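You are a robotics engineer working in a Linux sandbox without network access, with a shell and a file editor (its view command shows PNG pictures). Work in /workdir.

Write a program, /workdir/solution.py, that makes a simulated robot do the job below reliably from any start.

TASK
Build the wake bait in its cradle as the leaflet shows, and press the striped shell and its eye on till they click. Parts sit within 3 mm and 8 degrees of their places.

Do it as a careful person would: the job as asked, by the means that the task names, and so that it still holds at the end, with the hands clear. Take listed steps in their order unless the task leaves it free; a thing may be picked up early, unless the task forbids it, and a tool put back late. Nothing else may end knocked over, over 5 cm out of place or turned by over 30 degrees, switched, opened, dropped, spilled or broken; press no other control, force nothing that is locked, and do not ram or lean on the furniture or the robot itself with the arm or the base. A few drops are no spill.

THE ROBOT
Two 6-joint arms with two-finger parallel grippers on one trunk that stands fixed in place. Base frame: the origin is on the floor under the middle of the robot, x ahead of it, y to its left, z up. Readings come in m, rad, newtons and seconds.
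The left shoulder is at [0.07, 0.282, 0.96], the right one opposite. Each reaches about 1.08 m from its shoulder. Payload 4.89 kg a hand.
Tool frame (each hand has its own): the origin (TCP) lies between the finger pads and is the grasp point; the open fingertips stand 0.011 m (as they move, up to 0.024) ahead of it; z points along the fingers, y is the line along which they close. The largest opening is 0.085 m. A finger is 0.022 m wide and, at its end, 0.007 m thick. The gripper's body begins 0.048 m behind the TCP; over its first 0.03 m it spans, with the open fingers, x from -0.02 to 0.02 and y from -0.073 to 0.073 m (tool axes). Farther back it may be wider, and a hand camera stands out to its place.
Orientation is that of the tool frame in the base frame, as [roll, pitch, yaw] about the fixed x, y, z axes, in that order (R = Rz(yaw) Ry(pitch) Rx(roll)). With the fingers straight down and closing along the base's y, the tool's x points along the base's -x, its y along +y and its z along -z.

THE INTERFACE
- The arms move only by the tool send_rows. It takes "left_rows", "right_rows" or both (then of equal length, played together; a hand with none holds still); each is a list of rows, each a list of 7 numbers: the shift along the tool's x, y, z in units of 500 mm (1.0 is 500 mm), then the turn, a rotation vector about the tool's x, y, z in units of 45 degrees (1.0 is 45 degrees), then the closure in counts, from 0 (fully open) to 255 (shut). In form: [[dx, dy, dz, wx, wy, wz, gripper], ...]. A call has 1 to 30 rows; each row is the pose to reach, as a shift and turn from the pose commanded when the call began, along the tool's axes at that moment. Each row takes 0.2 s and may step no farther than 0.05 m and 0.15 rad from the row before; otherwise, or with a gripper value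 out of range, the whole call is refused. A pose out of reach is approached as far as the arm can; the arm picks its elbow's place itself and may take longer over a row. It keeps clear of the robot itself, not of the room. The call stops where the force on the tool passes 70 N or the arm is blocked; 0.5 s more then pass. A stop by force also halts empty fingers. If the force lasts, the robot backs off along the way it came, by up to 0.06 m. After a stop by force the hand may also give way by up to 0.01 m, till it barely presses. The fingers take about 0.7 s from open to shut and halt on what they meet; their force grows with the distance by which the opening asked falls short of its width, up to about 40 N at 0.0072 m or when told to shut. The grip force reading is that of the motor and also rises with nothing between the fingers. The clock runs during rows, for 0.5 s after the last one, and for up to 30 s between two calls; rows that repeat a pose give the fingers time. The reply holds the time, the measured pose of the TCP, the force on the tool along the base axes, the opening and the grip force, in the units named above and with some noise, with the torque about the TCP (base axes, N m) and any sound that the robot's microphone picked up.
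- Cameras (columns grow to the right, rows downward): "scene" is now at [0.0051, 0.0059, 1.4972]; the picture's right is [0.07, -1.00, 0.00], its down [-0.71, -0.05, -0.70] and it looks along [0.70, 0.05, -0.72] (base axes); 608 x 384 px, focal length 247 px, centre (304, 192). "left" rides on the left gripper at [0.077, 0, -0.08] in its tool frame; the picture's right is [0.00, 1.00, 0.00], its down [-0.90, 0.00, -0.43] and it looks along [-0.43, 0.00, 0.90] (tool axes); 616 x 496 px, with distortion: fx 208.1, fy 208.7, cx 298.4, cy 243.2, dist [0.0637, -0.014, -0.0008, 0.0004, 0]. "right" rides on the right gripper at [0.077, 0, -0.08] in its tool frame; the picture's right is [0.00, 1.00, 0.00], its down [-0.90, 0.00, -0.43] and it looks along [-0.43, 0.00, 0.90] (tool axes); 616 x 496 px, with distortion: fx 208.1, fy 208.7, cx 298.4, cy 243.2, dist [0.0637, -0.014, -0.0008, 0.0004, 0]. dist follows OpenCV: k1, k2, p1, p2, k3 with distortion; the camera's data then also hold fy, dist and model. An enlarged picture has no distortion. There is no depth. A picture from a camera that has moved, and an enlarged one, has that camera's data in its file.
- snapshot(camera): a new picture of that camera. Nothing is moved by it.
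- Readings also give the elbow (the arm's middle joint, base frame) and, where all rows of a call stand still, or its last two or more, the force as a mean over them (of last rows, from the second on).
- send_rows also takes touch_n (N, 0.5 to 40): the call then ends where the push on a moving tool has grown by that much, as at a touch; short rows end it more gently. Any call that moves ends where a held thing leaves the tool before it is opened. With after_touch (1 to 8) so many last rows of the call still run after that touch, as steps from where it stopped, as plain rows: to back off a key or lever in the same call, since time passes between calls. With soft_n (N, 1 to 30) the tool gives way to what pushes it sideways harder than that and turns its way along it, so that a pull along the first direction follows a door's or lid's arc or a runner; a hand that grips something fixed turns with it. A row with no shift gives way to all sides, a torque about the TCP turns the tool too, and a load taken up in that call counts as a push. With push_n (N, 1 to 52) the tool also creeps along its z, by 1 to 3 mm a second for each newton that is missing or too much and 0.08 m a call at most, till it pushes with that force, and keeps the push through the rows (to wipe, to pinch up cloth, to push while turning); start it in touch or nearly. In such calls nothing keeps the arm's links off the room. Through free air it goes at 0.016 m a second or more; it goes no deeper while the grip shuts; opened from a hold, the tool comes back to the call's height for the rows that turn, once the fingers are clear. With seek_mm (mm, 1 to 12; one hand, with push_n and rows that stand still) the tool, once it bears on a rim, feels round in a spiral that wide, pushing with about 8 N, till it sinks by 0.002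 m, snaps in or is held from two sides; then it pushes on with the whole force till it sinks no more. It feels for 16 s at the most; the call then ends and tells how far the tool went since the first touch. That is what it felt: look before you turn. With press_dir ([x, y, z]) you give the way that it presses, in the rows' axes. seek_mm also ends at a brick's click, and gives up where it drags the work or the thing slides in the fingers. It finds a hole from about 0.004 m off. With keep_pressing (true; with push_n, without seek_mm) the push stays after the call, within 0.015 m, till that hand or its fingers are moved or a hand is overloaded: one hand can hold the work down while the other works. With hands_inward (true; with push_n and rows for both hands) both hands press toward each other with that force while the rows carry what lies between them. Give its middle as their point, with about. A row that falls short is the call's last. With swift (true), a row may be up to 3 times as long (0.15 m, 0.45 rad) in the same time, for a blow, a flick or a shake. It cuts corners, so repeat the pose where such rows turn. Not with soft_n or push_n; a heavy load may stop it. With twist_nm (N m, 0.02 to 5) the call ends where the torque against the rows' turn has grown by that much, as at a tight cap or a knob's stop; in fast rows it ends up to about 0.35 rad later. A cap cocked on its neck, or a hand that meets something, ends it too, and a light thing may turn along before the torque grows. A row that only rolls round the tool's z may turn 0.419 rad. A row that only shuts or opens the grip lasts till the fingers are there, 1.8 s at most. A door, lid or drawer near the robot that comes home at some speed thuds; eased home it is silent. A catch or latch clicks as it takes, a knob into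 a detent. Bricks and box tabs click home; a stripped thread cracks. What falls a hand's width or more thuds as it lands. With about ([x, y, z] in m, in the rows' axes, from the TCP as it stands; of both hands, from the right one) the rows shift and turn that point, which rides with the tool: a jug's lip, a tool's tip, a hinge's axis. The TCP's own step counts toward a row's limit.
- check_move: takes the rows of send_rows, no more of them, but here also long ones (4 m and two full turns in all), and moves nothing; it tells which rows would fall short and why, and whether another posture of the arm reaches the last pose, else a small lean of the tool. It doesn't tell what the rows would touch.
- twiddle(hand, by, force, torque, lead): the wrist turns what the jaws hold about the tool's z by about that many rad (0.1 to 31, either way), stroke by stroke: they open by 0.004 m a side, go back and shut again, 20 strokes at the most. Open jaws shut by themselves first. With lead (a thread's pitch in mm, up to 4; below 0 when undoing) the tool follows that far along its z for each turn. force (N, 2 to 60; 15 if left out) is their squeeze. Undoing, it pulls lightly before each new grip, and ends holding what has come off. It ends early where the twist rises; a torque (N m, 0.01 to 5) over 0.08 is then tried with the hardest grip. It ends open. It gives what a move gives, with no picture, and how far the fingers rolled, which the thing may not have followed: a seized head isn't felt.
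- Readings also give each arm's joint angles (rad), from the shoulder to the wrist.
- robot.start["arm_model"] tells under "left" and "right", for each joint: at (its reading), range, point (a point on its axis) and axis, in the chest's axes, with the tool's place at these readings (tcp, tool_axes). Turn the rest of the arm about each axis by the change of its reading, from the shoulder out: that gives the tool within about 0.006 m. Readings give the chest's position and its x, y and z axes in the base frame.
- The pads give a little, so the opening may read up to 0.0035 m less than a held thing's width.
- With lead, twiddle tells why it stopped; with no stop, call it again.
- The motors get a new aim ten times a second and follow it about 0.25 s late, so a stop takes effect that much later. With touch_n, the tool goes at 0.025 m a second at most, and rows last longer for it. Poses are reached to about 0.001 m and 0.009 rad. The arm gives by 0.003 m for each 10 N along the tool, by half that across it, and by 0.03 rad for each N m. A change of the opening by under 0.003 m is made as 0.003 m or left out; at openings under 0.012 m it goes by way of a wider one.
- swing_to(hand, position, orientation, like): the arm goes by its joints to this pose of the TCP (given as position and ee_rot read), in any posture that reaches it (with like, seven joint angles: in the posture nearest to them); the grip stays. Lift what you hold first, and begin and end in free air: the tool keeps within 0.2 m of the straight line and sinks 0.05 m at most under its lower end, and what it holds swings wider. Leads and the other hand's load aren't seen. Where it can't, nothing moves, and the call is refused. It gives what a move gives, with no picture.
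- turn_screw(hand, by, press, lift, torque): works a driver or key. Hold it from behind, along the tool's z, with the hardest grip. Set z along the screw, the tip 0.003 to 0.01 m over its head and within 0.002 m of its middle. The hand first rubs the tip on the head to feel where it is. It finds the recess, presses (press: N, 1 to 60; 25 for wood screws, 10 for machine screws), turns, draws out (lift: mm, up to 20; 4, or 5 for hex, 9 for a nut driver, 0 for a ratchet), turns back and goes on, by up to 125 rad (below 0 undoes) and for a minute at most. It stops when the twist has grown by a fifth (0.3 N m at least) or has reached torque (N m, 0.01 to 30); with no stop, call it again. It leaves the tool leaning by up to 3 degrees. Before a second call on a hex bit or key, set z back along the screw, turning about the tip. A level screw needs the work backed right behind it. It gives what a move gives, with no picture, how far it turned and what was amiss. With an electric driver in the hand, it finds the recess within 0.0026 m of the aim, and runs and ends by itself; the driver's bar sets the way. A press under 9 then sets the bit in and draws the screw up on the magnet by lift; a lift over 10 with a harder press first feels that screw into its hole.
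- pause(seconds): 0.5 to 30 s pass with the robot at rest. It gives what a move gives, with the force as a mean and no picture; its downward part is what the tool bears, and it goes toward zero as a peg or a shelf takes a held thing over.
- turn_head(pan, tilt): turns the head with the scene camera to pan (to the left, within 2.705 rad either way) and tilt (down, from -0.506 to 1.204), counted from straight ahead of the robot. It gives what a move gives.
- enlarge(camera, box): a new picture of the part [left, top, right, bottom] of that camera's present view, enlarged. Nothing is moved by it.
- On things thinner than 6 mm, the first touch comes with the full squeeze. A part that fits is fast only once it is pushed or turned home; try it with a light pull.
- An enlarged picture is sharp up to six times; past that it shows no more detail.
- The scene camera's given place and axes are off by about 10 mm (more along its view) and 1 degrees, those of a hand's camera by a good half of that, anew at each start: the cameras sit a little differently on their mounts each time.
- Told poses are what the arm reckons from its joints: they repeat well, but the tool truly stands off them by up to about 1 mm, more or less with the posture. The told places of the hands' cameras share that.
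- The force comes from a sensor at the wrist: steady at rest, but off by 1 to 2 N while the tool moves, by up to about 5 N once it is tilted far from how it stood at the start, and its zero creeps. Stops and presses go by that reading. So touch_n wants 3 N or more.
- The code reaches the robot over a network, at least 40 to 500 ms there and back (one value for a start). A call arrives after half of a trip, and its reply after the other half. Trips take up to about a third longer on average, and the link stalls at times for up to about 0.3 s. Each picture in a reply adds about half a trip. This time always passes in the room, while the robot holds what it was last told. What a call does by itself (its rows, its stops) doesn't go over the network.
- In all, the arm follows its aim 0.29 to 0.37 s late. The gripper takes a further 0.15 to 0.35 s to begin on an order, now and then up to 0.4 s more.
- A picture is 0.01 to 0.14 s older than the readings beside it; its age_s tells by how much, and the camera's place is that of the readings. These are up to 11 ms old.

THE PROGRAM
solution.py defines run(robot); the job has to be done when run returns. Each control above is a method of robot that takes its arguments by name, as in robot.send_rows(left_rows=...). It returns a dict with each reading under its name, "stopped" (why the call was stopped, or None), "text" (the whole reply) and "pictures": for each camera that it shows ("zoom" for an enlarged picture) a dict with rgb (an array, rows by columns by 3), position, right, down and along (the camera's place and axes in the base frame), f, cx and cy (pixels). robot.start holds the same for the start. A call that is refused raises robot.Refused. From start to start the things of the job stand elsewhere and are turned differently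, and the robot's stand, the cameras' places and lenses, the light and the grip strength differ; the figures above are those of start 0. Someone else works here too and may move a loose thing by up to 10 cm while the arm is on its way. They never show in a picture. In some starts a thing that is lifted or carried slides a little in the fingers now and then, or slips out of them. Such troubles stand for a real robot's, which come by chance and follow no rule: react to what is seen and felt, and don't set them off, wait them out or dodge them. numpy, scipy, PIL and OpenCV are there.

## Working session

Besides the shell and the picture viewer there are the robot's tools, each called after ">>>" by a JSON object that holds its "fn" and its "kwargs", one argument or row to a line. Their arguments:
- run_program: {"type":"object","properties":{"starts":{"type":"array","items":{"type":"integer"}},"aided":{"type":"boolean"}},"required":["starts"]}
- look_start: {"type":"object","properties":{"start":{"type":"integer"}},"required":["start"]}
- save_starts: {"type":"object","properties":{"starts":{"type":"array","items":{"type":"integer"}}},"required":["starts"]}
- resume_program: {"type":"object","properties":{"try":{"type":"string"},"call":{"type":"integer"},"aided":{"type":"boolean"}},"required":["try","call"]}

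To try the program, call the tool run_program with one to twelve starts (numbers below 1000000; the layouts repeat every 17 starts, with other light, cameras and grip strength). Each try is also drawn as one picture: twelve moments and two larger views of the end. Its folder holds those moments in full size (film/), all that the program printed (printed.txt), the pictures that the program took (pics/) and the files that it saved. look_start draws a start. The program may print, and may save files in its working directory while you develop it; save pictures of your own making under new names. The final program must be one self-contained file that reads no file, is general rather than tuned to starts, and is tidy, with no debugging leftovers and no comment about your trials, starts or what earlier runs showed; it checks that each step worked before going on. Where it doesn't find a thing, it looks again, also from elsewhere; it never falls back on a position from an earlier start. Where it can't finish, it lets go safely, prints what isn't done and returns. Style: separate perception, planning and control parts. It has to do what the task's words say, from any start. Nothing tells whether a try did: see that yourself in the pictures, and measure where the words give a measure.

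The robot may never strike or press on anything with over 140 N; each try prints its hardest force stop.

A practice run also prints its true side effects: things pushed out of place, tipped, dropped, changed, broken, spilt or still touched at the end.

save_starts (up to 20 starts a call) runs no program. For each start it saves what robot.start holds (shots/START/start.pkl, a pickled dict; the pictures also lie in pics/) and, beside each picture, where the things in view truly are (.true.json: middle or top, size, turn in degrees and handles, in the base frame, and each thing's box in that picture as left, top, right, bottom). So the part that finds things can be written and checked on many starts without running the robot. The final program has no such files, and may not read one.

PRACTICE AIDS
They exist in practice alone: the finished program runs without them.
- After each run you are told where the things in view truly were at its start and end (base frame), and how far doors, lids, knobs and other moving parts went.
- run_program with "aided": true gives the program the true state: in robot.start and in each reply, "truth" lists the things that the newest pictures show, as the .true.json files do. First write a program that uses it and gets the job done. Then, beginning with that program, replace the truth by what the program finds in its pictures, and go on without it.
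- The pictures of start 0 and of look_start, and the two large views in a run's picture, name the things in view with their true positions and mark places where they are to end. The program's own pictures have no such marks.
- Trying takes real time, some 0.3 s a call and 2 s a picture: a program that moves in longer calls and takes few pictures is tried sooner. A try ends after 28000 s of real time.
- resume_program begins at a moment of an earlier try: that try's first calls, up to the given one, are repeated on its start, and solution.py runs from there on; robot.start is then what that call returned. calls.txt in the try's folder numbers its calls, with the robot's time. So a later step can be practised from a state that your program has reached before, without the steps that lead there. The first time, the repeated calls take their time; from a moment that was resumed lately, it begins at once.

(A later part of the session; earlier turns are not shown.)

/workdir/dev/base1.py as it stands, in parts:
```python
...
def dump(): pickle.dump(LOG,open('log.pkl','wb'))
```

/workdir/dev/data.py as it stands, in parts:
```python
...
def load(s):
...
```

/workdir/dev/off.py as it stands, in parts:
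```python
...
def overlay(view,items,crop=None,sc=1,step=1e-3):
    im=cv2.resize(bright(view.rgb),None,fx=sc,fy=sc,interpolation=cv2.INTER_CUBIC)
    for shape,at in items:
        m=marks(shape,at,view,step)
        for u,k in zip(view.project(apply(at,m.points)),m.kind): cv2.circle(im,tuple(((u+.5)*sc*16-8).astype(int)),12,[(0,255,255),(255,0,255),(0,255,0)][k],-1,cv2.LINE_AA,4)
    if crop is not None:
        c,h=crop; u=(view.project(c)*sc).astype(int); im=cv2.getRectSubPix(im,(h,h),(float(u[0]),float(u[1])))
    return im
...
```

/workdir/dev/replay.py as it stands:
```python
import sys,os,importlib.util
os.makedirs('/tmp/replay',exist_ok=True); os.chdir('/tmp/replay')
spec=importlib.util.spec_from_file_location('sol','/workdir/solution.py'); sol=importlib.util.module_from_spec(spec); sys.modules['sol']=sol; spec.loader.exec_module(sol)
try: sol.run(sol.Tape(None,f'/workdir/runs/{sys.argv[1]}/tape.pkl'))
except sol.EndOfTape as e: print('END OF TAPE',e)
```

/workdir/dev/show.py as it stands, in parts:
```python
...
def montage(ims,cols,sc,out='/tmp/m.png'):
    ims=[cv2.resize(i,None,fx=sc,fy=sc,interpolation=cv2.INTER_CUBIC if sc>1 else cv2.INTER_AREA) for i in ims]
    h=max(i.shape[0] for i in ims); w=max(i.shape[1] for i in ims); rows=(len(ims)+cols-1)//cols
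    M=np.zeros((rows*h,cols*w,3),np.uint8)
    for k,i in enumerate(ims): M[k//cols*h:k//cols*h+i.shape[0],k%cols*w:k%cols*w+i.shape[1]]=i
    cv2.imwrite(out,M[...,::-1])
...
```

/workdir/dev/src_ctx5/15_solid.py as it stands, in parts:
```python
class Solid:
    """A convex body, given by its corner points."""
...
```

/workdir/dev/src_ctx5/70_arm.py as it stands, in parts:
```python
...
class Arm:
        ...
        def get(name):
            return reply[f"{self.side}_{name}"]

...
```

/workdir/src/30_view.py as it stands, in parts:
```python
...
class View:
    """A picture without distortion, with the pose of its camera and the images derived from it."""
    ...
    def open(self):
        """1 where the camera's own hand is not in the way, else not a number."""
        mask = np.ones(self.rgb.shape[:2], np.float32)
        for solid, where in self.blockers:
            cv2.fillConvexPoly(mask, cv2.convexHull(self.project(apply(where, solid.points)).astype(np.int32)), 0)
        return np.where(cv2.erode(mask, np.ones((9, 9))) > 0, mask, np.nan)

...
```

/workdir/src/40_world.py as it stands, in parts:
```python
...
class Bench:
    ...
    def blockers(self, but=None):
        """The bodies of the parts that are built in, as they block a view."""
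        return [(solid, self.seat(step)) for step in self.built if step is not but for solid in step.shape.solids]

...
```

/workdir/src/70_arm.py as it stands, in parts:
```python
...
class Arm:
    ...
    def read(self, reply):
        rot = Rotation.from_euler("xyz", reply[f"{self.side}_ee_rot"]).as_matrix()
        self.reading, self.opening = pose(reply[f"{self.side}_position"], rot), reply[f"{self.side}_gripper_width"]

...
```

```bash
cd /workdir; python3 - <<'EOF'
import pickle,cv2,numpy as np
st,log=pickle.load(open('runs/024_start0/tape.pkl','rb'))
for n,(name,kw,r) in enumerate(log[:9]):
    print(n+1,name,list(r.get('pictures',{})), [k for k in r if not k.startswith(('left','right'))])
    for k,p in r.get('pictures',{}).items():
        a=cv2.imdecode(p['rgb'],cv2.IMREAD_COLOR); b=cv2.imread(f'runs/024_start0/pics/{n+2:03d}_{k}.png')
        print('   ',a.shape, None if b is None else abs(a.astype(int)-b[...,::-1]).max())
print(log[4][2]['text']); print(log[5][2]['text']); print(log[5][2].get('truth'))
EOF
du -sh runs; df -h /workdir | tail -1
```

```text
1 send_rows [] ['stopped', 'text', 'clock', 'chest position', 'chest axes', 'head pan, tilt', 'truth', 'pictures']
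2 send_rows [] ['stopped', 'text', 'clock', 'chest position', 'chest axes', 'head pan, tilt', 'truth', 'pictures']
3 turn_head [] ['stopped', 'text', 'clock', 'chest position', 'chest axes', 'head pan, tilt', 'truth', 'pictures']
4 enlarge ['zoom'] ['stopped', 'text', '2.00 times; it has an f, cx and cy of its own', 'truth', 'pictures']
    (384, 608, 3) 0
5 send_rows [] ['stopped', 'text', 'clock', 'chest position', 'chest axes', 'head pan, tilt', 'truth', 'pictures']
6 enlarge ['zoom'] ['stopped', 'text', '1.87 times; it has an f, cx and cy of its own', 'truth', 'pictures']
    (500, 616, 3) 0
7 send_rows [] ['stopped', 'text', 'clock', 'chest position', 'chest axes', 'head pan, tilt', 'truth', 'pictures']
8 enlarge ['zoom'] ['stopped', 'text', '2.29 times; it has an f, cx and cy of its own', 'truth', 'pictures']
    (500, 616, 3) None
9 send_rows [] ['stopped', 'text', 'clock', 'chest position', 'chest axes', 'head pan, tilt', 'truth', 'pictures']
clock: 10.9
left_position: [0.7713, -0.0037, 1.0254]
left_ee_rot: [3.138, 0.002, -2.363]
left_ft_force: [-0.5, 0.8, 0.6]
left_mean force: [-0.12, 0.54, 0.55]
left_ft_torque: [-0.11, -0.08, -0.02]
left_gripper_width: 0.0852
left_finger_force: 0.1
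left_joint angles: [0.375, 0.88, 0.0, 0.595, 1.473, 1.573, 1.154]
left_elbow: [0.362, 0.2931, 1.2311]
right_position: [0.4198, -0.4499, 1.08]
right_ee_rot: [3.14, 0.0, 3.14]
right_ft_force: [0.2, -0.3, 0.4]
right_mean force: [0.23, -0.16, 0.43]
right_ft_torque: [0.05, 0.02, -0.01]
right_gripper_width: 0.0852
right_finger_force: 0.1
right_joint angles: [-0.464, -0.374, 0.0, 2.03, 1.656, 1.569, -0.463]
right_elbow: [-0.0761, -0.344, 1.3561]
left joints allow a turn about the tool's z of: [4.189, -1.745]
chest position: [-0.0, -0.0001, 0.96]
chest axes: [[1.0, -0.0001, 0.0], [0.0001, 1.0, 0.0], [0.0, 0.0, 1.0]]
head pan, tilt: [0.0, 0.75]
1.87 times; it has an f, cx and cy of its own
[{'name': 'lure cradle', 'centre': [0.71, -0.05, 0.764], 'size': [0.24, 0.12, 0.031], 'yaw': 1.0, 'tilt': 0, 'foot_top_z': [0.749, 0.78]}, {'name': 'pocketed lure shell', 'centre': [0.891, 0.155, 0.758], 'size': [0.19, 0.053, 0.018], 'yaw': -88.0, 'tilt': 2, 'foot_top_z': [0.748, 0.767]}, {'name': 'ballast slug', 'centre': [0.742, 0.315, 0.749], 'size': [0.011, 0.011, 0.018], 'yaw': 104.0, 'tilt': 0, 'foot_top_z': [0.74, 0.758]}, {'name': 'rattle ball', 'centre': [0.671, 0.205, 0.767], 'size': [0.014, 0.014, 0.014], 'yaw': -90.0, 'tilt': 0, 'foot_top_z': [0.76, 0.774]}, {'name': 'ballast slug', 'centre': [0.693, 0.328, 0.745], 'size': [0.011, 0.011, 0.018], 'yaw': 179.0, 'tilt': 90, 'foot_top_z': [0.739, 0.752]}, {'name': 'rattle ball', 'centre': [0.721, 0.205, 0.767], 'size': [0.014, 0.014, 0.014], 'yaw': -90.0, 'tilt': 0, 'foot_top_z': [0.76, 0.774]}, {'name': 'ballast slug', 'centre': [0.749, 0.242, 0.758], 'size': [0.011, 0.011, 0.018], 'yaw': -22.0, 'tilt': 0, 'foot_top_z': [0.749, 0.767]}, {'name': 'rattle ball', 'centre': [0.771, 0.205, 0.767], 'size': [0.014, 0.014, 0.014], 'yaw': -90.0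, 'tilt': 0, 'foot_top_z': [0.76, 0.774]}, {'name': 'hook hanger', 'centre': [0.906, -0.192, 0.758], 'size': [0.034, 0.01, 0.018], 'yaw': -56.0, 'tilt': 0, 'foot_top_z': [0.749, 0.767]}, {'name': 'hook hanger', 'centre': [0.887, -0.049, 0.758], 'size': [0.034, 0.01, 0.018], 'yaw': -87.0, 'tilt': 0, 'foot_top_z': [0.749, 0.767]}, {'name': 'hook hanger', 'centre': [0.97, 0.09, 0.75], 'size': [0.034, 0.01, 0.018], 'yaw': -122.0, 'tilt': 3, 'foot_top_z': [0.74, 0.759]}, {'name': 'hook hanger', 'centre': [0.654, -0.17, 0.758], 'size': [0.034, 0.01, 0.018], 'yaw': -47.0, 'tilt': 0, 'foot_top_z': [0.749, 0.767]}, {'name': 'diving lip', 'centre': [0.73, -0.22, 0.768], 'size': [0.003, 0.048, 0.035], 'yaw': -90.0, 'tilt': 0, 'foot_top_z': [0.751, 0.786]}, {'name': 'striped lure shell', 'centre': [0.726, 0.094, 0.758], 'size': [0.19, 0.053, 0.018], 'yaw': -17.0, 'tilt': 0, 'foot_top_z': [0.749, 0.766]}, {'name': 'lure eye', 'centre': [0.86, -0.222, 0.756], 'size': [0.014, 0.014, 0.013], 'yaw': -131.0, 'tilt': 0, 'foot_top_z': [0.749, 0.762]}, {'name': 'wake bait kit board', 'centre': [0.796, 0.025, 0.752], 'size': [0.56, 0.34, 0.024], 'yaw': -90.0, 'tilt': 0, 'foot_top_z': [0.74, 0.763]}]
1.7G	runs
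/dev/vda        252G  3.2G   78G   4% /[ WARN:0@0.090] global loadsave.cpp:275 findDecoder imread_('runs/024_start0/pics/009_zoom.png'): can't open/read file: check file path/integrity
```

>>> {"fn": "run_program", "kwargs": {
  "starts": [1],
  "aided": true
}}

```text
start 1: the program ran to its end; ended at 1291 s after 641 calls; force stops 0; side effects: none; picture: runs/026_start1/film.png
truly, at the start (base frame, m): lure cradle middle [0.736, 0.025, 0.764], turned -90.0 degrees; pocketed lure shell middle [0.891, 0.155, 0.758], turned -88.0 degrees; ballast slug middle [0.682, 0.314, 0.749], turned 82.0 degrees; rattle ball middle [0.671, 0.205, 0.767], turned -90.0 degrees; ballast slug middle [0.645, -0.021, 0.758], turned 158.0 degrees; rattle ball middle [0.721, 0.205, 0.767], turned -90.0 degrees; ballast slug middle [0.669, 0.239, 0.758], turned -146.0 degrees; rattle ball middle [0.771, 0.205, 0.767], turned -90.0 degrees; hook hanger middle [0.885, -0.222, 0.758], turned 86.0 degrees; hook hanger middle [0.819, -0.038, 0.758], turned 95.0 degrees; hook hanger middle [0.832, 0.052, 0.758], turned 130.0 degrees; hook hanger middle [0.635, -0.213, 0.758], turned 25.0 degrees; diving lip middle [0.73, -0.22, 0.768], turned -90.0 degrees; striped lure shell middle [0.891, -0.085, 0.758], turned -92.0 degrees; lure eye middle [0.778, -0.183, 0.756], turned 37.0 degrees; teal t-shirt middle [0.776, 0.464, 0.779], its own corners (two of the hem, then the upper outer ends) [[0.771, 0.383, 0.746], [0.753, 0.459, 0.745], [0.874, 0.48, 0.745], [0.703, 0.403, 0.747]], the middle of its top edge [0.829, 0.555, 0.746], 17% lying open
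truly, at the end (base frame, m): lure cradle middle [0.736, 0.025, 0.764], turned -90.0 degrees; pocketed lure shell middle [0.736, 0.024, 0.774], turned -89.0 degrees; ballast slug middle [0.728, 0.022, 0.782], turned 52.0 degrees; rattle ball middle [0.745, 0.059, 0.783], turned -164.0 degrees; ballast slug middle [0.727, -0.002, 0.782], turned 56.0 degrees; rattle ball middle [0.745, 0.035, 0.783], turned -11.0 degrees; ballast slug middle [0.727, 0.046, 0.782], turned -116.0 degrees; rattle ball middle [0.746, 0.011, 0.783], turned -116.0 degrees; hook hanger middle [0.715, 0.069, 0.782], turned -177.0 degrees; hook hanger middle [0.733, 0.114, 0.782], turned 93.0 degrees; hook hanger middle [0.721, -0.028, 0.782], turned -180.0 degrees; diving lip middle [0.703, 0.087, 0.782], turned -90.0 degrees; striped lure shell middle [0.736, 0.024, 0.791], turned -89.0 degrees; lure eye middle [0.741, 0.088, 0.801], turned 94.0 degrees
Setback: there is no free way for the hand.
The wake bait is built; the striped shell and the eye have clicked.
calls 641 cpu 133 clock 1290.4 rss 819
```

View /workdir/runs/026_start1/film.png

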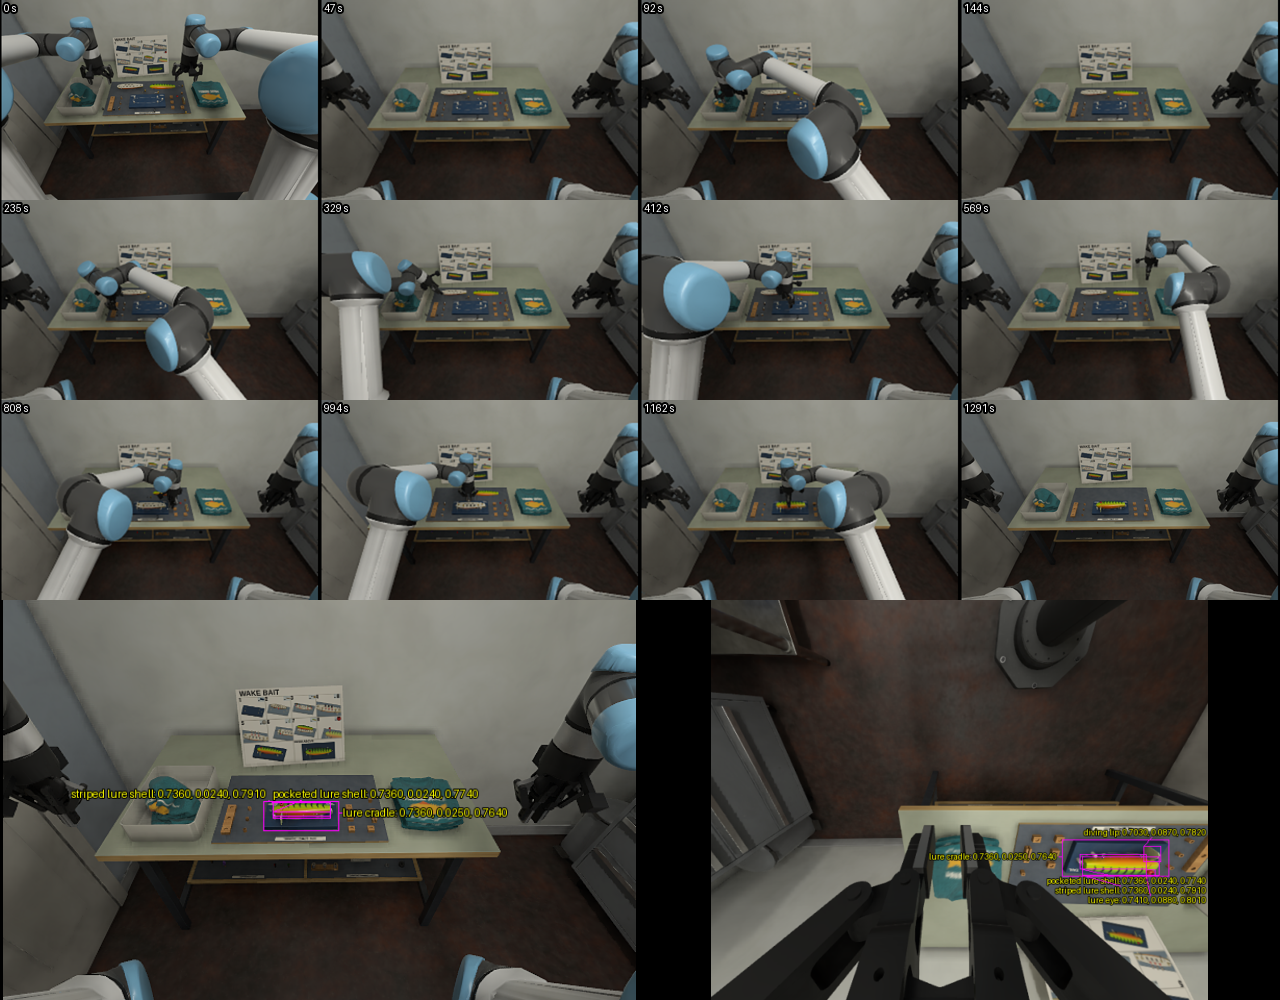

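```bash
cd /workdir; cut -c1-190 runs/026_start1/trace.txt | grep -v "large cradle" | head -150; awk '{print $1,$4,$9}' /tmp/mem.log | awk 'NR%6==1' | tr '\n' ';'
```

```text
[   4     1] calibrate
[  35     5]    calibrated 12 [736.   24.6 765. ] rpy [  0.    0.  -89.7] 0.29
[  35     5] find_board
[  37     5]    large board 0.99 [796.6  24.8 747.4] rpy [-0.2 -0.1  0.2]
[  37     5] take_stock
[  70     8]    large pocketed shell 0.79 [891.4 154.5 767.2] rpy [  0.6   0.1 -87.8]
[  70     9]    large striped shell 0.73 [890.9 -85.3 748.8] rpy [ -0.4  -0.2 -91.8]
[  76    35]    close eye [ 778. -183.  758.] eye 0.59/0.99 [ 778.3 -183.   755.3] rpy [-0.2 -0.1  5.3]
[  82    36]    close hanger [840.  42. 757.] hanger 0.53/0.88 [840.3  43.1 757.6] rpy [  0.5  -0.1 130.4]
[  88    37]    close hanger [ 884. -234.  759.] hanger 0.53/0.85 [ 884.  -233.9  757.8] rpy [ 0.6 -0.  86.5]
[  94    39]    close hanger [820. -51. 758.] hanger 0.54/0.86 [820.3 -50.1 757.5] rpy [ 0.5  0.1 95.8]
[ 100    39]    close slug [722. 204. 768.] ball 0.56/0.71 [721.  204.9 766.3] rpy [ 0.1 -1.1  0.7]
[ 106    40]    close slug [772. 204. 768.] ball 0.56/0.47 [770.4 203.9 767.1] rpy [-2.9  0.8  1.8]
[ 112    41]    close slug [672. 204. 771.] ball 0.55/0.65 [671.3 205.1 766.1] rpy [ 0.6 -1.5  1.2]
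[ 118    43]    close lip [ 731. -220.  770.] lip 0.41/0.56 [ 730.7 -220.2  768.8] rpy [  4.8  -0.7 -89.8]
[ 124    44]    close hanger [ 624. -219.  757.] hanger 0.52/0.90 [ 624.1 -217.9  758. ] rpy [ 0.1 -0.2 25.8]
[ 130    45]    close slug [669. 239. 758.] slug 0.50/0.71 [669.5 239.  757.8] rpy [-0.  -0.2  1.5]
[ 136    46]    close slug [682. 313. 750.] slug 0.44/0.79 [682.4 313.7 748.8] rpy [0.3 0.  4.4]
[ 142    47]    close slug [650. -20. 755.] None
[ 149    47]    close slug [901. 138. 773.] None
[ 155    48]    close slug [640.  65. 754.] None
[ 161    49]    close slug [819. -26. 756.] None
[ 167    50]    close slug [640.  22. 755.] None
[ 174    51]    close slug [ 889. -211.  756.] None
[ 180    52]    close slug [652. -29. 771.] None
[ 187    53]    close slug [891. 165. 788.] None
[ 193    54]    close slug [664. -27. 768.] None
[ 199    55]    close slug [679. 215. 767.] ball 0.57/0.81 [671.5 204.3 767. ] rpy [ 4.3 -0.6  1. ]
[ 205    55]    close slug [674. 235. 766.] slug 0.48/0.61 [669.3 239.  758.2] rpy [ 0.6  0.7 -1.1]
[ 211    56]    close slug [883.  97. 771.] None
[ 218    57]    close slug [ 828. -224.  773.] None
[ 225    58]    close slug [889. 155. 789.] None
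[ 231    59]    close slug [895. 144. 785.] None
[ 237    60]    close slug [881. 156. 771.] None
[ 294    67]    large pocketed shell 0.81 [891.7 154.2 767.2] rpy [ -0.1   0.  -87.8]
[ 294    68]    large striped shell 0.80 [891.2 -85.4 748.9] rpy [ -0.4  -0.1 -91.8]
[ 300   104]    close slug [653. -20. 756.] slug 0.31/0.64 [645.1 -21.2 757.7] rpy [-0.3  0.6 -5. ]
[ 300   104]    missing [] rss 819
[ 300   104]    plan from_bench pocketed shell@[892. 154. 767.] (0.11 route[L pick(lean 0/0 yaw -87 w53 o64) put(lean 0/0 yaw -89 w53 o57)])
[ 300   104] pick left pocketed shell@[892. 154. 767.] (lean 0/0 yaw -87 w53 o64)
[ 303   104]    jaws 63.8 -> 64.4
[ 304   104]    fit approach pocketed shell 0.93 moved [0.3  0.74 0.17]
[ 307   104]    jaws 45.2 -> 52.4
[ 309   105]    in hand pocketed shell 0.92 [-8.2  0.3 11.5] rpy [-180.    -0.1  179.6] change [0.09 0.31 0.2 ] [-0.   0.1 -0.4] w 0.0
[ 309   105]    plan from_hand 0 route[L put(lean 0/0 yaw -90 w53 o57)]
[ 309   105] insert left <pocketed shell> (lean 0/0 yaw -90 w53 o57)
[ 311   105]    in hand pocketed shell 0.96 [-8.3  0.3 11.8] rpy [-179.9   -0.4  179.5] change [-0.14  0.04  0.3 ] [-0.1  0.3 -0.1] w 0.0
[ 312   105]    fit refit_base cradle 1.00 moved [0.7 0.7 0.2] rpy [-0.1 -0.   0. ]
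[ 316   105]    lower touch True F [0.4, 0.5, -0.5] part-seat [-0.23  0.56  0.21]
[ 317   105]    jaws 56.8 -> 56.4
[ 319   105]    fit sits pocketed shell 0.94 moved [-0.4  0.8  1.1] rpy [-1.6 -0.   0.2]
[ 319   105] BUILT pocketed shell
[ 319   106]    plan from_bench hanger@[840.  43. 758.] (0.30 route[L pick(lean 0/0 yaw -49 w10 o21) put(lean 0/-1 yaw -89 w10 o14)])
[ 319   106] pick left hanger@[840.  43. 758.] (lean 0/0 yaw -49 w10 o21)
[ 321   106]    jaws 21.0 -> 21.6
[ 322   106]    fit approach hanger 0.76 moved [-0.07 -0.56  0.3 ]
[ 325   106]    jaws 4.5 -> 10.0
[ 327   106]    in hand hanger 0.65 [ 3.4  0.3 22.3] rpy [179.8   0.4   0. ] change [ 3.02  0.32 -4.34] [-0.2  0.4  0. ] w 0.0
[ 327   107]    plan from_hand 0 route[L]
[ 327   107] set_down left
[ 329   107]    lower touch True F [0.0, 1.4, 0.5] part-seat [ 74.21 106.12 -18.51]
[ 330   107]    jaws 16.0 -> 15.6
[ 331   107] find_again hanger@[843.  29. 762.]
[ 338   107]    fit confirm hanger 0.29 moved [-1.4  0.2 -2.3] rpy [-2.  -1.5  0.3]
[ 338   108]    close hanger [843.  29. 762.] hanger 0.53/0.88 [841.4  26.4 758. ] rpy [ 0.2 -0.  87.3]
[ 338   108]    plan from_bench hanger@[820. -50. 757.] (0.58 route[L pick(lean 0/0 yaw 5 w10 o21) put(lean 1/0 yaw 0 w10 o14)])
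[ 338   108] pick left hanger@[820. -50. 757.] (lean 0/0 yaw 5 w10 o21)
[ 341   109]    jaws 21.0 -> 20.8
[ 342   109]    fit approach hanger 0.95 moved [-0.25 -0.43  0.19]
[ 345   109]    jaws 4.5 -> 10.0
[ 347   109]    in hand hanger 0.82 [-0.3  0.1 25.9] rpy [179.3   0.1  90.3] change [-0.02  0.07 -0.66] [-0.1 -0.7  0.3] w 0.0
[ 347   109]    plan from_hand 0 route[L put(lean 2/0 yaw 0 w10 o14)]
[ 347   109] insert left <nose hanger> (lean 2/0 yaw 0 w10 o14)
[ 349   109]    in hand hanger 0.90 [ 0.   0.1 25.4] rpy [179.    0.3  90.6] change [ 0.3   0.04 -0.44] [-0.2 -0.4  0.3] w 0.0
[ 350   109]    fit refit_base pocketed shell 0.97 moved [ 0.4 -0.   0.3] rpy [-1.1  0.1  0. ]
[ 354   109]    lower touch False F [-1.0, 0.7, -0.9] part-seat [-0.19 -0.34  0.19]
[ 355   109]    jaws 14.0 -> 14.4
[ 357   109]    fit sits hanger 0.79 moved [ 0.2 -0.1 -0.5] rpy [0.3 0.5 0.1]
[ 357   109] BUILT nose hanger
[ 357   110]    plan from_bench hanger@[ 884. -234.  758.] (0.18 route[R pick(lean 0/0 yaw -93 w10 o21) put(lean 1/0 yaw 0 w10 o14)])
[ 357   110] pick right hanger@[ 884. -234.  758.] (lean 0/0 yaw -93 w10 o21)
[ 360   110]    jaws 21.0 -> 21.6
[ 361   110]    fit approach hanger 0.85 moved [ 0.56 -0.26  0.27]
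[ 364   110]    jaws 4.5 -> 10.0
[ 366   110]    in hand hanger 0.60 [ 0.   0.4 26.1] rpy [-179.    -0.6   -0.7] change [-0.25  0.43 -0.06] [ 1.  -0.6 -0.7] w 0.0
[ 366   110]    plan from_hand 1 route[R put(lean 1/1 yaw 0 w10 o14)]
[ 366   110] insert right <front belly hanger> (lean 1/1 yaw 0 w10 o14)
[ 368   111]    in hand hanger 0.62 [ 0.   0.4 26.1] rpy [-179.1   -0.3   -1.8] change [-0.02 -0.01  0.  ] [-0.   0.3 -1.2] w 0.0
[ 369   111]    fit refit_base pocketed shell 0.96 moved [-0.9  0.7  0.3] rpy [-1.4 -0.   0. ]
[ 374   111]    lower touch False F [1.4, -0.2, -0.8] part-seat [-0.28  0.02 -0.63]
[ 375   111]    jaws 14.0 -> 13.6
[ 377   111]    fit sits hanger 0.70 moved [ 0.8 -0.5 -1. ] rpy [ 0.1  0.3 -0.4]
[ 377   111] BUILT front belly hanger
[ 377   111]    plan from_bench hanger@[ 624. -218.  758.] (0.15 route[L pick(lean 0/0 yaw -154 w10 o21) put(lean 1/0 yaw 0 w10 o14)])
[ 377   111] pick left hanger@[ 624. -218.  758.] (lean 0/0 yaw -154 w10 o21)
[ 381   111]    jaws 21.0 -> 21.6
[ 382   111]    fit approach hanger 0.90 moved [-0.24 -0.65 -0.01]
[ 385   111]    jaws 4.5 -> 10.0
[ 387   112]    in hand hanger 0.50 [ 0.6  0.1 26.1] rpy [-179.8   -0.1    0.5] change [ 0.49  0.11 -0.36] [ 0.2 -0.1  0.5] w 0.0
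[ 387   112]    plan from_hand 0 route[L put(lean 1/0 yaw 0 w10 o14)]
[ 387   112] insert left <rear belly hanger> (lean 1/0 yaw 0 w10 o14)
[ 390   112]    in hand hanger 0.51 [ 0.8  0.1 25.8] rpy [-179.8    0.     0.1] change [ 0.16 -0.05 -0.27] [ 0.   0.1 -0.4] w 0.0
[ 391   112]    fit refit_base pocketed shell 0.95 moved [ 0.9 -2.4  0.4] rpy [ 2.3 -0.2 -0.2]
[ 397   112]    lower touch False F [-0.8, 0.9, -0.6] part-seat [-0.11 -0.09 -0.32]
[ 398   112]    jaws 14.0 -> 13.6
[ 400   112]    fit sits hanger 0.68 moved [-0.2 -0.4 -0.4] rpy [ 0.1 -0.6  1.6]
[ 400   112] BUILT rear belly hanger
[ 400   113]    plan from_bench hanger@[841.  26. 758.] (0.31 route[L pick(lean 0/0 yaw -92 w10 o21) put(lean 0/-2 yaw 90 w10 o14)])
[ 400   113] pick left hanger@[841.  26. 758.] (lean 0/0 yaw -92 w10 o21)
[ 402   113]    jaws 21.0 -> 20.4
[ 403   113]    fit approach hanger 0.84 moved [ 0.27 -0.25 -0.  ]
[ 406   113]    jaws 4.5 -> 10.0
[ 408   113]    in hand hanger 0.58 [ 0.2  0.1 25.8] rpy [-179.9   -0.6   -0.2] change [-0.14  0.08 -0.38] [ 0.1 -0.6 -0.2] w 0.0
[ 408   113]    plan from_hand 0 route[L put(lean 0/-2 yaw 90 w10 o14)]
[ 408   113] insert left <tail hanger> (lean 0/-2 yaw 90 w10 o14)
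[ 411   113]    in hand hanger 0.57 [ 0.1  0.2 25.8] rpy [-180.    -0.5   -1.1] change [-0.04  0.08  0.06] [-0.   0.1 -0.9] w 0.0
[ 412   114]    fit refit_base pocketed shell 0.86 moved [ 0.6 -0.3  0.4] rpy [ 0.6 -0.1  0.6]
[ 416   114]    lower touch False F [-0.2, 0.5, -1.1] part-seat [-0.59  0.16 -0.38]
[ 417   114]    jaws 14.0 -> 13.6
[ 419   114]    fit sits hanger 0.78 moved [-0.4  0.2  0.1] rpy [ 0.7 -0.5 -1.2]
[ 419   114] BUILT tail hanger
[ 419   114]    plan from_bench slug@[670. 239. 758.] (0.42 route[L pick(lean 0/0 yaw 91 w11 o22) put(lean 0/0 yaw 120 w11 o15)])
[ 419   114] pick left slug@[670. 239. 758.] (lean 0/0 yaw 91 w11 o22)
[ 421   114]    jaws 22.0 -> 21.6
[ 422   114]    fit approach slug 0.73 moved [-0.28 -0.45  0.34]
[ 425   114]    jaws 5.4 -> 10.8
[ 427   115]    in hand slug 0.95 [-5.9  0.1 26.4] rpy [179.8   0.3 -90. ] change [ 0.18  0.14 -0.05] [ 0.3  0.2 -0. ] w 0.0
[ 427   115]    plan from_hand 0 route[L put(lean 0/0 yaw 120 w11 o15)]
[ 427   115] insert left <front slug> (lean 0/0 yaw 120 w11 o15)
[ 429   115]    in hand slug 0.91 [-5.7  0.2 26.1] rpy [180.    0.4 -90. ] change [ 0.17  0.04 -0.27] [ 0.1 -0.1  0. ] w 0.0
[ 430   115]    fit refit_base pocketed shell 0.96 moved [-0.1  0.8  0.5] rpy [ 1.1  0.1 -0.1]
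[ 436   115]    lower touch False F [-0.4, 0.5, -0.8] part-seat [ 0.01 -0.09  0.02]
[ 437   115]    jaws 15.0 -> 14.8
[ 439   115]    fit sits slug 0.80 moved [ 0.2 -0.  -0.6] rpy [-0.8 -0.1  0.1]
[ 439   115] BUILT front slug
[ 439   117]    plan from_bench slug@[682. 314. 749.] (1.34 route[L pick(lean 20/0 yaw -85 w11 o22) put(lean 19/0 yaw 45 w11 o15)])
[ 439   117] pick left slug@[682. 314. 749.] (lean 20/0 yaw -85 w11 o22)
[ 439   118] !! pick Trouble there is no free way for the hand
[ 439   120]    plan from_bench slug@[682. 314. 749.] (1.47 route[L pick(lean 0/0 yaw 94 w11 o22) put(lean 0/-1 yaw 120 w11 o15)])
[ 439   120] pick left slug@[682. 314. 749.] (lean 0/0 yaw 94 w11 o22)
[ 441   120]    jaws 22.0 -> 21.6
[ 442   120]    fit approach slug 0.89 moved [-0.14 -0.41  0.31]
[ 445   120]    jaws 5.4 -> 10.8
[ 447   120]    in hand slug 0.93 [-6.2  0.1 25.9] rpy [-179.5    0.3  -90. ] change [ 0.13  0.14 -0.13] [ 0.3 -0.5  0. ] w 0.0
[ 447   120]    plan from_hand 0 route[L put(lean 0/0 yaw 60 w11 o15)]
[ 447   120] insert left <middle slug> (lean 0/0 yaw 60 w11 o15)
[ 449   120]    in hand slug 0.93 [-6.2  0.1 25.9] rpy [-179.5    0.3  -90. ] change [ 0.   -0.02  0.02] [ 0.1  0.1 -0. ] w 0.0
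[ 450   120]    fit refit_base pocketed shell 0.91 moved [-0.3 -0.4  0.6] rpy [ 2.  -0.1  0.1]
[ 454   120]    lower touch False F [-0.5, 0.6, 1.2] part-seat [-0.06 -0.43 -0.07]
[ 455   120]    jaws 15.0 -> 14.8
01:54:23 378 0.05;01:55:23 488 0.02;01:56:23 568 0.10;01:57:24 718 0.27;01:58:24 719 0.25;01:59:24 714 0.24;02:00:24 714 0.18;02:01:24 719 0.06;02:02:24 902 0.53;02:03:24 673 0.25;02:04:24 657 0.12;02:05:24 732 0.10;02:06:24 771 0.04;02:07:24 705 0.07;02:08:24 682 0.02;02:09:24 627 0.01;02:10:24 626 0.04;02:11:24 660 0.06;02:12:24 350 0.02;
```

```bash
cd /workdir; cut -c1-170 runs/026_start1/trace.txt | grep -v "large cradle" | tail -n +151 | grep -v "jaws\|from_hand"
```

```text
[ 457   121]    fit sits slug 0.79 moved [-0.3 -0.2 -0.4] rpy [-0.2 -0.5  0.4]
[ 457   121] BUILT middle slug
[ 457   121]    plan from_bench slug@[645. -21. 758.] (0.35 route[L pick(lean 0/0 yaw 25 w11 o22) put(lean 0/-2 yaw 90 w11 o15)])
[ 457   121] pick left slug@[645. -21. 758.] (lean 0/0 yaw 25 w11 o22)
[ 460   121]    fit approach slug 0.79 moved [-0.03 -0.29  0.25]
[ 465   121]    in hand slug 0.96 [ 0.7  0.2 26.2] rpy [-179.5    0.1 -150. ] change [ 0.44  0.15 -0.38] [-0.4 -0.3 -0. ] w 0.0
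[ 465   121] insert left <rear slug> (lean 0/1 yaw -74 w11 o15)
[ 467   122]    in hand slug 0.89 [ 0.5  0.1 26.4] rpy [-179.3    0.2 -150. ] change [-0.17 -0.04  0.25] [-0.1 -0.2  0. ] w 0.0
[ 468   122]    fit refit_base pocketed shell 1.00 moved [-0.4 -0.   0.8] rpy [ 2.1  0.1 -0.2]
[ 471   122]    lower touch False F [-0.6, 0.7, -0.9] part-seat [0.09 0.1  1.23]
[ 474   122]    fit sits slug 0.90 moved [-0.4  0.  -0.8] rpy [-0.3  0.2  0.2]
[ 474   122] BUILT rear slug
[ 474   122]    plan from_bench ball@[721. 205. 766.] (0.89 route[L pick(lean 0/-1 yaw 105 w14 o25) put(lean 2/0 yaw -179 w14 o18)])
[ 474   122] pick left ball@[721. 205. 766.] (lean 0/-1 yaw 105 w14 o25)
[ 478   123]    fit approach ball 0.92 moved [ 0.15 -0.53  0.33]
[ 483   123]    in hand ball 0.97 [-3.2  0.2 21.1] rpy [179.9   0.  -75. ] change [ 0.04  0.17 -0.42] [ 0.   0.1 -0. ] w 0.0
[ 483   123] insert left <middle ball> (lean 2/0 yaw -179 w14 o18)
[ 486   123]    in hand ball 1.00 [-3.5  0.2 21.5] rpy [-179.9   -0.   -75. ] change [-0.25  0.01  0.38] [ 0.  -0.2  0. ] w 0.0
[ 487   123]    fit refit_base pocketed shell 0.98 moved [0.4 0.6 0.5] rpy [ 1.1 -0.   0.1]
[ 491   123]    lower touch False F [-1.2, 0.7, -1.2] part-seat [-0.27  0.33  4.13]
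[ 494   123]    fit sits ball 0.98 moved [ 0.2  0.2 -0.2] rpy [ 0.1 -0.1 -0.2]
[ 494   123] BUILT middle ball
[ 494   124]    plan from_bench ball@[770. 204. 767.] (1.65 route[L pick(lean 0/-2 yaw 1 w14 o25) put(lean 0/0 yaw -149 w14 o18)])
[ 494   125]    plan from_bench ball@[671. 205. 766.] (1.64 route[L pick(lean 0/1 yaw -73 w14 o25) put(lean 0/0 yaw -149 w14 o18)])
[ 494   125] pick left ball@[671. 205. 766.] (lean 0/1 yaw -73 w14 o25)
[ 497   125]    fit approach ball 0.88 moved [ 0.09 -0.97  0.05]
[ 502   125]    in hand ball 0.96 [-8.6  0.1 21.4] rpy [-179.8   -0.1  105. ] change [-0.28  0.12 -0.14] [-0.   0.2  0. ] w 0.0
[ 502   125] insert left <front ball> (lean 0/0 yaw -149 w14 o18)
[ 504   125]    in hand ball 0.97 [-8.4  0.2 21.1] rpy [-179.7   -0.1  105. ] change [ 0.13  0.06 -0.26] [ 0.   0.1 -0. ] w 0.0
[ 505   125]    fit refit_base pocketed shell 0.99 moved [-0.1  0.4  0.5] rpy [ 1.1  0.  -0.1]
[ 510   125]    lower touch False F [-0.8, 1.1, -0.6] part-seat [-0.37 -0.17  4.01]
[ 513   125]    fit sits ball 1.00 moved [-1.   0.  -0.3] rpy [ 0.1  0.1 -0.1]
[ 513   125] BUILT front ball
[ 513   127]    plan from_bench ball@[770. 204. 767.] (2.22 route[L pick(lean 0/-2 yaw 1 w14 o25) put(lean 0/0 yaw -29 w14 o18)])
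[ 513   127] pick left ball@[770. 204. 767.] (lean 0/-2 yaw 1 w14 o25)
[ 517   127]    fit approach ball 0.99 moved [0.48 0.42 0.  ]
[ 522   127]    in hand ball 0.90 [ 7.2  0.1 20.4] rpy [-180.    -0.2 -180. ] change [-0.41  0.07 -0.52] [-0.   0.2  0. ] w 0.0
[ 522   128] insert left <rear ball> (lean -1/0 yaw -29 w14 o18)
[ 524   128]    in hand ball 0.94 [ 6.8  0.1 20.9] rpy [-180.    -0.6 -180. ] change [-0.47  0.    0.53] [-0.   0.4  0. ] w 0.0
[ 525   128]    fit refit_base pocketed shell 0.93 moved [-0.3 -1.2  0.4] rpy [ 2.4 -0.1 -0.1]
[ 529   128]    lower touch False F [-0.2, 0.6, -0.4] part-seat [-0.04  0.44  4.74]
[ 532   128]    fit sits ball 1.00 moved [-0.5 -0.1 -0.6] rpy [-0.   0.1  0.2]
[ 532   128] BUILT rear ball
[ 532   128]    plan from_bench lip@[ 731. -220.  769.] (0.32 route[L pick(lean 4/0 yaw -179 w3 o14) put(lean 2/0 yaw -179 w3 o7)])
[ 532   128] pick left lip@[ 731. -220.  769.] (lean 4/0 yaw -179 w3 o14)
[ 536   128]    fit approach lip 0.89 moved [-0.6  -0.53 -0.05]
[ 541   129]    in hand lip 1.00 [11.2  0.1 27.7] rpy [178.4  -0.4  89.8] change [0.6  0.05 0.65] [ 0.4 -1.6 -0.2] w 0.0
[ 541   129] insert left <diving lip> (lean 3/0 yaw -179 w3 o7)
[ 543   129]    in hand lip 0.96 [11.6  0.  27. ] rpy [179.   -0.3  89.9] change [ 0.45 -0.01 -0.63] [-0.1  0.6  0.1] w 0.0
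[ 544   129]    fit refit_base pocketed shell 0.94 moved [0.1 1.2 0.2] rpy [0.3 0.1 0.1]
[ 551   129]    lower touch True F [-0.6, 0.9, 1.0] part-seat [ 0.34 -0.31 -0.43]
[ 554   129]    fit sits lip 0.99 moved [-0.2  0.5  0.3] rpy [-0.   0.2  0.3]
[ 554   129] BUILT diving lip
[ 554   129] inspect
[ 561   130]    fit sits pocketed shell 0.96 moved [-0.  -0.7  1.1] rpy [ 1.9 -0.2 -0.3]
[ 561   130]    fit sits hanger 0.80 moved [ 0.   0.4 -1.3] rpy [1.1 0.1 0.8]
[ 561   130]    fit sits hanger 0.82 moved [-0.1 -0.2 -1.4] rpy [ 0.8 -1.  -1.7]
[ 561   130]    fit sits hanger 0.86 moved [ 0.2 -0.2 -1.4] rpy [ 0.2 -1.3  0. ]
[ 561   130]    fit sits hanger 0.80 moved [-0.3 -0.1 -1.4] rpy [-1.4 -0.3 -3. ]
[ 561   130]    fit sits slug 0.84 moved [ 0.1 -0.1 -1.1] rpy [-1.2 -0.4 -0.1]
[ 561   130]    fit sits slug 0.87 moved [ 0.  -0.3 -1. ] rpy [ 0.1  0.  -0.3]
[ 561   130]    fit sits slug 0.82 moved [-0.2 -0.3 -1.3] rpy [-0.5 -0.2 -0.3]
[ 561   130]    fit sits ball 0.73 moved [-0.3 -0.4 -1.6] rpy [-0.   0.  -0.2]
[ 561   130]    fit sits ball 0.66 moved [-0.  -0.5 -1.2] rpy [ 0.1 -0.   0. ]
[ 561   130]    fit sits ball 0.92 moved [-0.2 -0.3 -2.1] rpy [-0.   0.  -0.2]
[ 561   130]    fit sits lip 0.89 moved [ 0.  -1.2 -0.9] rpy [-3.1  0.3  0.7]
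[ 561   130]    plan from_bench striped shell@[891. -85. 749.] (0.41 route[R pick(lean 0/0 yaw 88 w53 o64) put(lean 0/-2 yaw 90 w53 o57)])
[ 561   130] pick right striped shell@[891. -85. 749.] (lean 0/0 yaw 88 w53 o64)
[ 566   131]    fit approach striped shell 0.89 moved [0.   0.84 0.14]
[ 571   131]    in hand striped shell 0.96 [ 7.7  0.6 22.6] rpy [-179.9   -0.1   -0.1] change [-0.54  0.56  0.21] [ 0.1 -0.1 -0.1] w 0.0
[ 571   131] insert right <striped shell> (lean 0/-2 yaw 90 w53 o57)
[ 573   131]    in hand striped shell 0.76 [ 7.7  0.6 22.2] rpy [-179.8    0.    -0.1] change [ 0.02  0.05 -0.34] [0.1 0.2 0.1] w 0.0
[ 574   131]    fit refit_base pocketed shell 0.94 moved [-0.4  0.1  0.1] rpy [-0.2 -0.1 -0.1]
[ 577   131]    lower touch True F [0.5, 0.5, -0.4] part-seat [0.   0.27 0.83]
[ 580   132]    fit sits striped shell 0.95 moved [-0.  -0.2  0.8] rpy [ 0.9 -0.7  0.1]
[ 580   132] BUILT striped shell
[ 580   132] press <striped shell>
[ 585   132]    lower touch True F [0.1, 0.3, 0.9] tip z 18.0
[ 586   132]    push (10,) [-0.5, 1.6, 9.5] z 17.7
[ 587   132]    push (16,) [-1.1, 2.1, 15.0] z 17.6
[ 588   132]    push (24,) [-2.2, 3.3, 24.3] z 17.5
[ 589   132]    heard snap
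[ 589   132]    push (32,) [-3.3, 7.2, 31.8] z 16.5
[ 591   132]    plan from_bench eye@[ 778. -183.  755.] (0.51 route[R pick(lean 0/0 yaw 125 w14 o25) put(lean 0/0 yaw 30 w14 o18)])
[ 591   132] pick right eye@[ 778. -183.  755.] (lean 0/0 yaw 125 w14 o25)
[ 595   132]    fit approach eye 1.00 moved [-0.49  1.18 -0.05]
[ 600   132]    in hand eye 0.91 [-1.1  0.5 23.9] rpy [-179.6   -0.4  -60. ] change [-1.25  0.51  1.15] [-0.1 -0.6  0. ] w 0.0
[ 600   133] insert right <eye> (lean 0/0 yaw -179 w14 o18)
[ 602   133]    in hand eye 0.99 [-1.3  0.5 24.2] rpy [-179.8   -0.4  -60. ] change [-0.2   0.03  0.28] [-0.2  0.2  0. ] w 0.0
[ 603   133]    fit refit_base striped shell 0.62 moved [ 0.6  0.4 -0. ] rpy [ 1.5 -0.1  0.5]
[ 604   133]    fit refit_base socket 0.81 moved [ 0.1 -0.1  0. ] rpy [0. 0. 0.]
[ 609   133]    lower touch True F [0.3, -0.2, 0.2] part-seat [-0.49  0.84  2.23]
[ 613   133]    lower touch True F [1.1, -0.3, 0.2] part-seat [-0.66  0.69  2.33]
[ 616   133]    lower touch True F [0.9, -0.2, 0.3] part-seat [0.05 0.28 2.34]
[ 619   133]    lower touch True F [0.3, -0.4, -0.3] part-seat [-1.05  0.69  2.33]
[ 622   133]    lower touch True F [0.3, 0.2, 0.0] part-seat [0.56 1.16 2.42]
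[ 625   133]    lower touch True F [0.3, -1.2, -0.1] part-seat [-0.49  2.03  2.3 ]
[ 629   133]    lower touch False F [0.0, 0.2, 0.0] part-seat [-0.08 -1.48 -1.51]
[ 632   133]    fit sits eye 1.00 moved [-0.4  1.3 -0.4] rpy [-1.2 -0.1  0. ]
[ 632   133] BUILT eye
[ 632   133] press <eye>
[ 637   133]    lower touch True F [-0.6, 1.6, 0.4] tip z 25.1
[ 638   133]    heard snap
[ 638   133]    push (10,) [0.6, 6.5, 11.1] z 22.3
[ 641   133] end clock 1290.4
```

```bash
cd /workdir; cat > /tmp/r1.py <<'EOF'
NOAUTO=1
exec(open('/workdir/dev/replay.py').read())
K=[]
def hook(who,shape,at,views,r,a,k): K.append((G.tape.n,who,shape,at,views,r,a,k))
G.hook=hook
import io,contextlib
with contextlib.redirect_stdout(io.StringIO()): replay(sys.argv[1])
def pk(v): return dict(rgb=v.rgb,f=v.f,centre=v.centre,camera=v.camera,colour=v.lens.board_colour,tool=v.blockers[0][1],blockers=[(s.points,T) for s,T in v.blockers])
SH={k:v for k,v in globals().items() if isinstance(v,Shape)}; NM={id(v):k for k,v in SH.items()}
pickle.dump([(n,who,NM[id(shape)],at,[pk(v) for v in views],r.pose,r.support,[(s.points,T) for s,T in (a[0] if a else [])]) for n,who,shape,at,views,r,a,k in K],open(f'/tmp/fits_{sys.argv[1]}.pkl','wb'))
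print(len(K))
EOF
cp /tmp/r1.py dev/fits.py; time python3 dev/fits.py 026_start1
cat > dev/fl.py <<'EOF'
NOAUTO=1
exec(open('/workdir/dev/replay.py').read()); fit=_fit; in_hand=_in_hand
class Lens:
    correction=np.eye(4)
def loadfits(run):
    out=[]
    for n,who,sh,at,V,P,sup,B in pickle.load(open(f'/tmp/fits_{run}.pkl','rb')):
        views=[]
        for l in V:
            c=l['camera']; L=Lens(); L.board_colour=l['colour']
            v=View(dict(rgb=l['rgb'],f=l['f'],cx=l['centre'][0]+.5,cy=l['centre'][1]+.5,position=c[:3,3],right=c[:3,0],down=c[:3,1],along=c[:3,2]),L,[(Solid(p),T) for p,T in l['blockers']]); v.tool=l['tool']; views.append(v)
        out.append(dict(n=n,who=who,shape=globals()[sh],at=at,views=views,pose=P,support=sup,blockers=[(Solid(p),T) for p,T in B]))
    return out
EOF
cat > /tmp/s1.py <<'EOF'
exec(open('/workdir/dev/fl.py').read())
F=loadfits('026_start1'); ims=[]
for f in F:
    if f['n'] in(327,387,602,603,604,632):
        ims.append(overlay(f['views'][0],[(f['shape'],f['pose'])],1,blockers=f['blockers']))
montage(ims,3,0.8)
EOF
python3 /tmp/s1.py
```

```text
86
real	2m3.399s
user	2m37.866s
sys	0m3.724s
```

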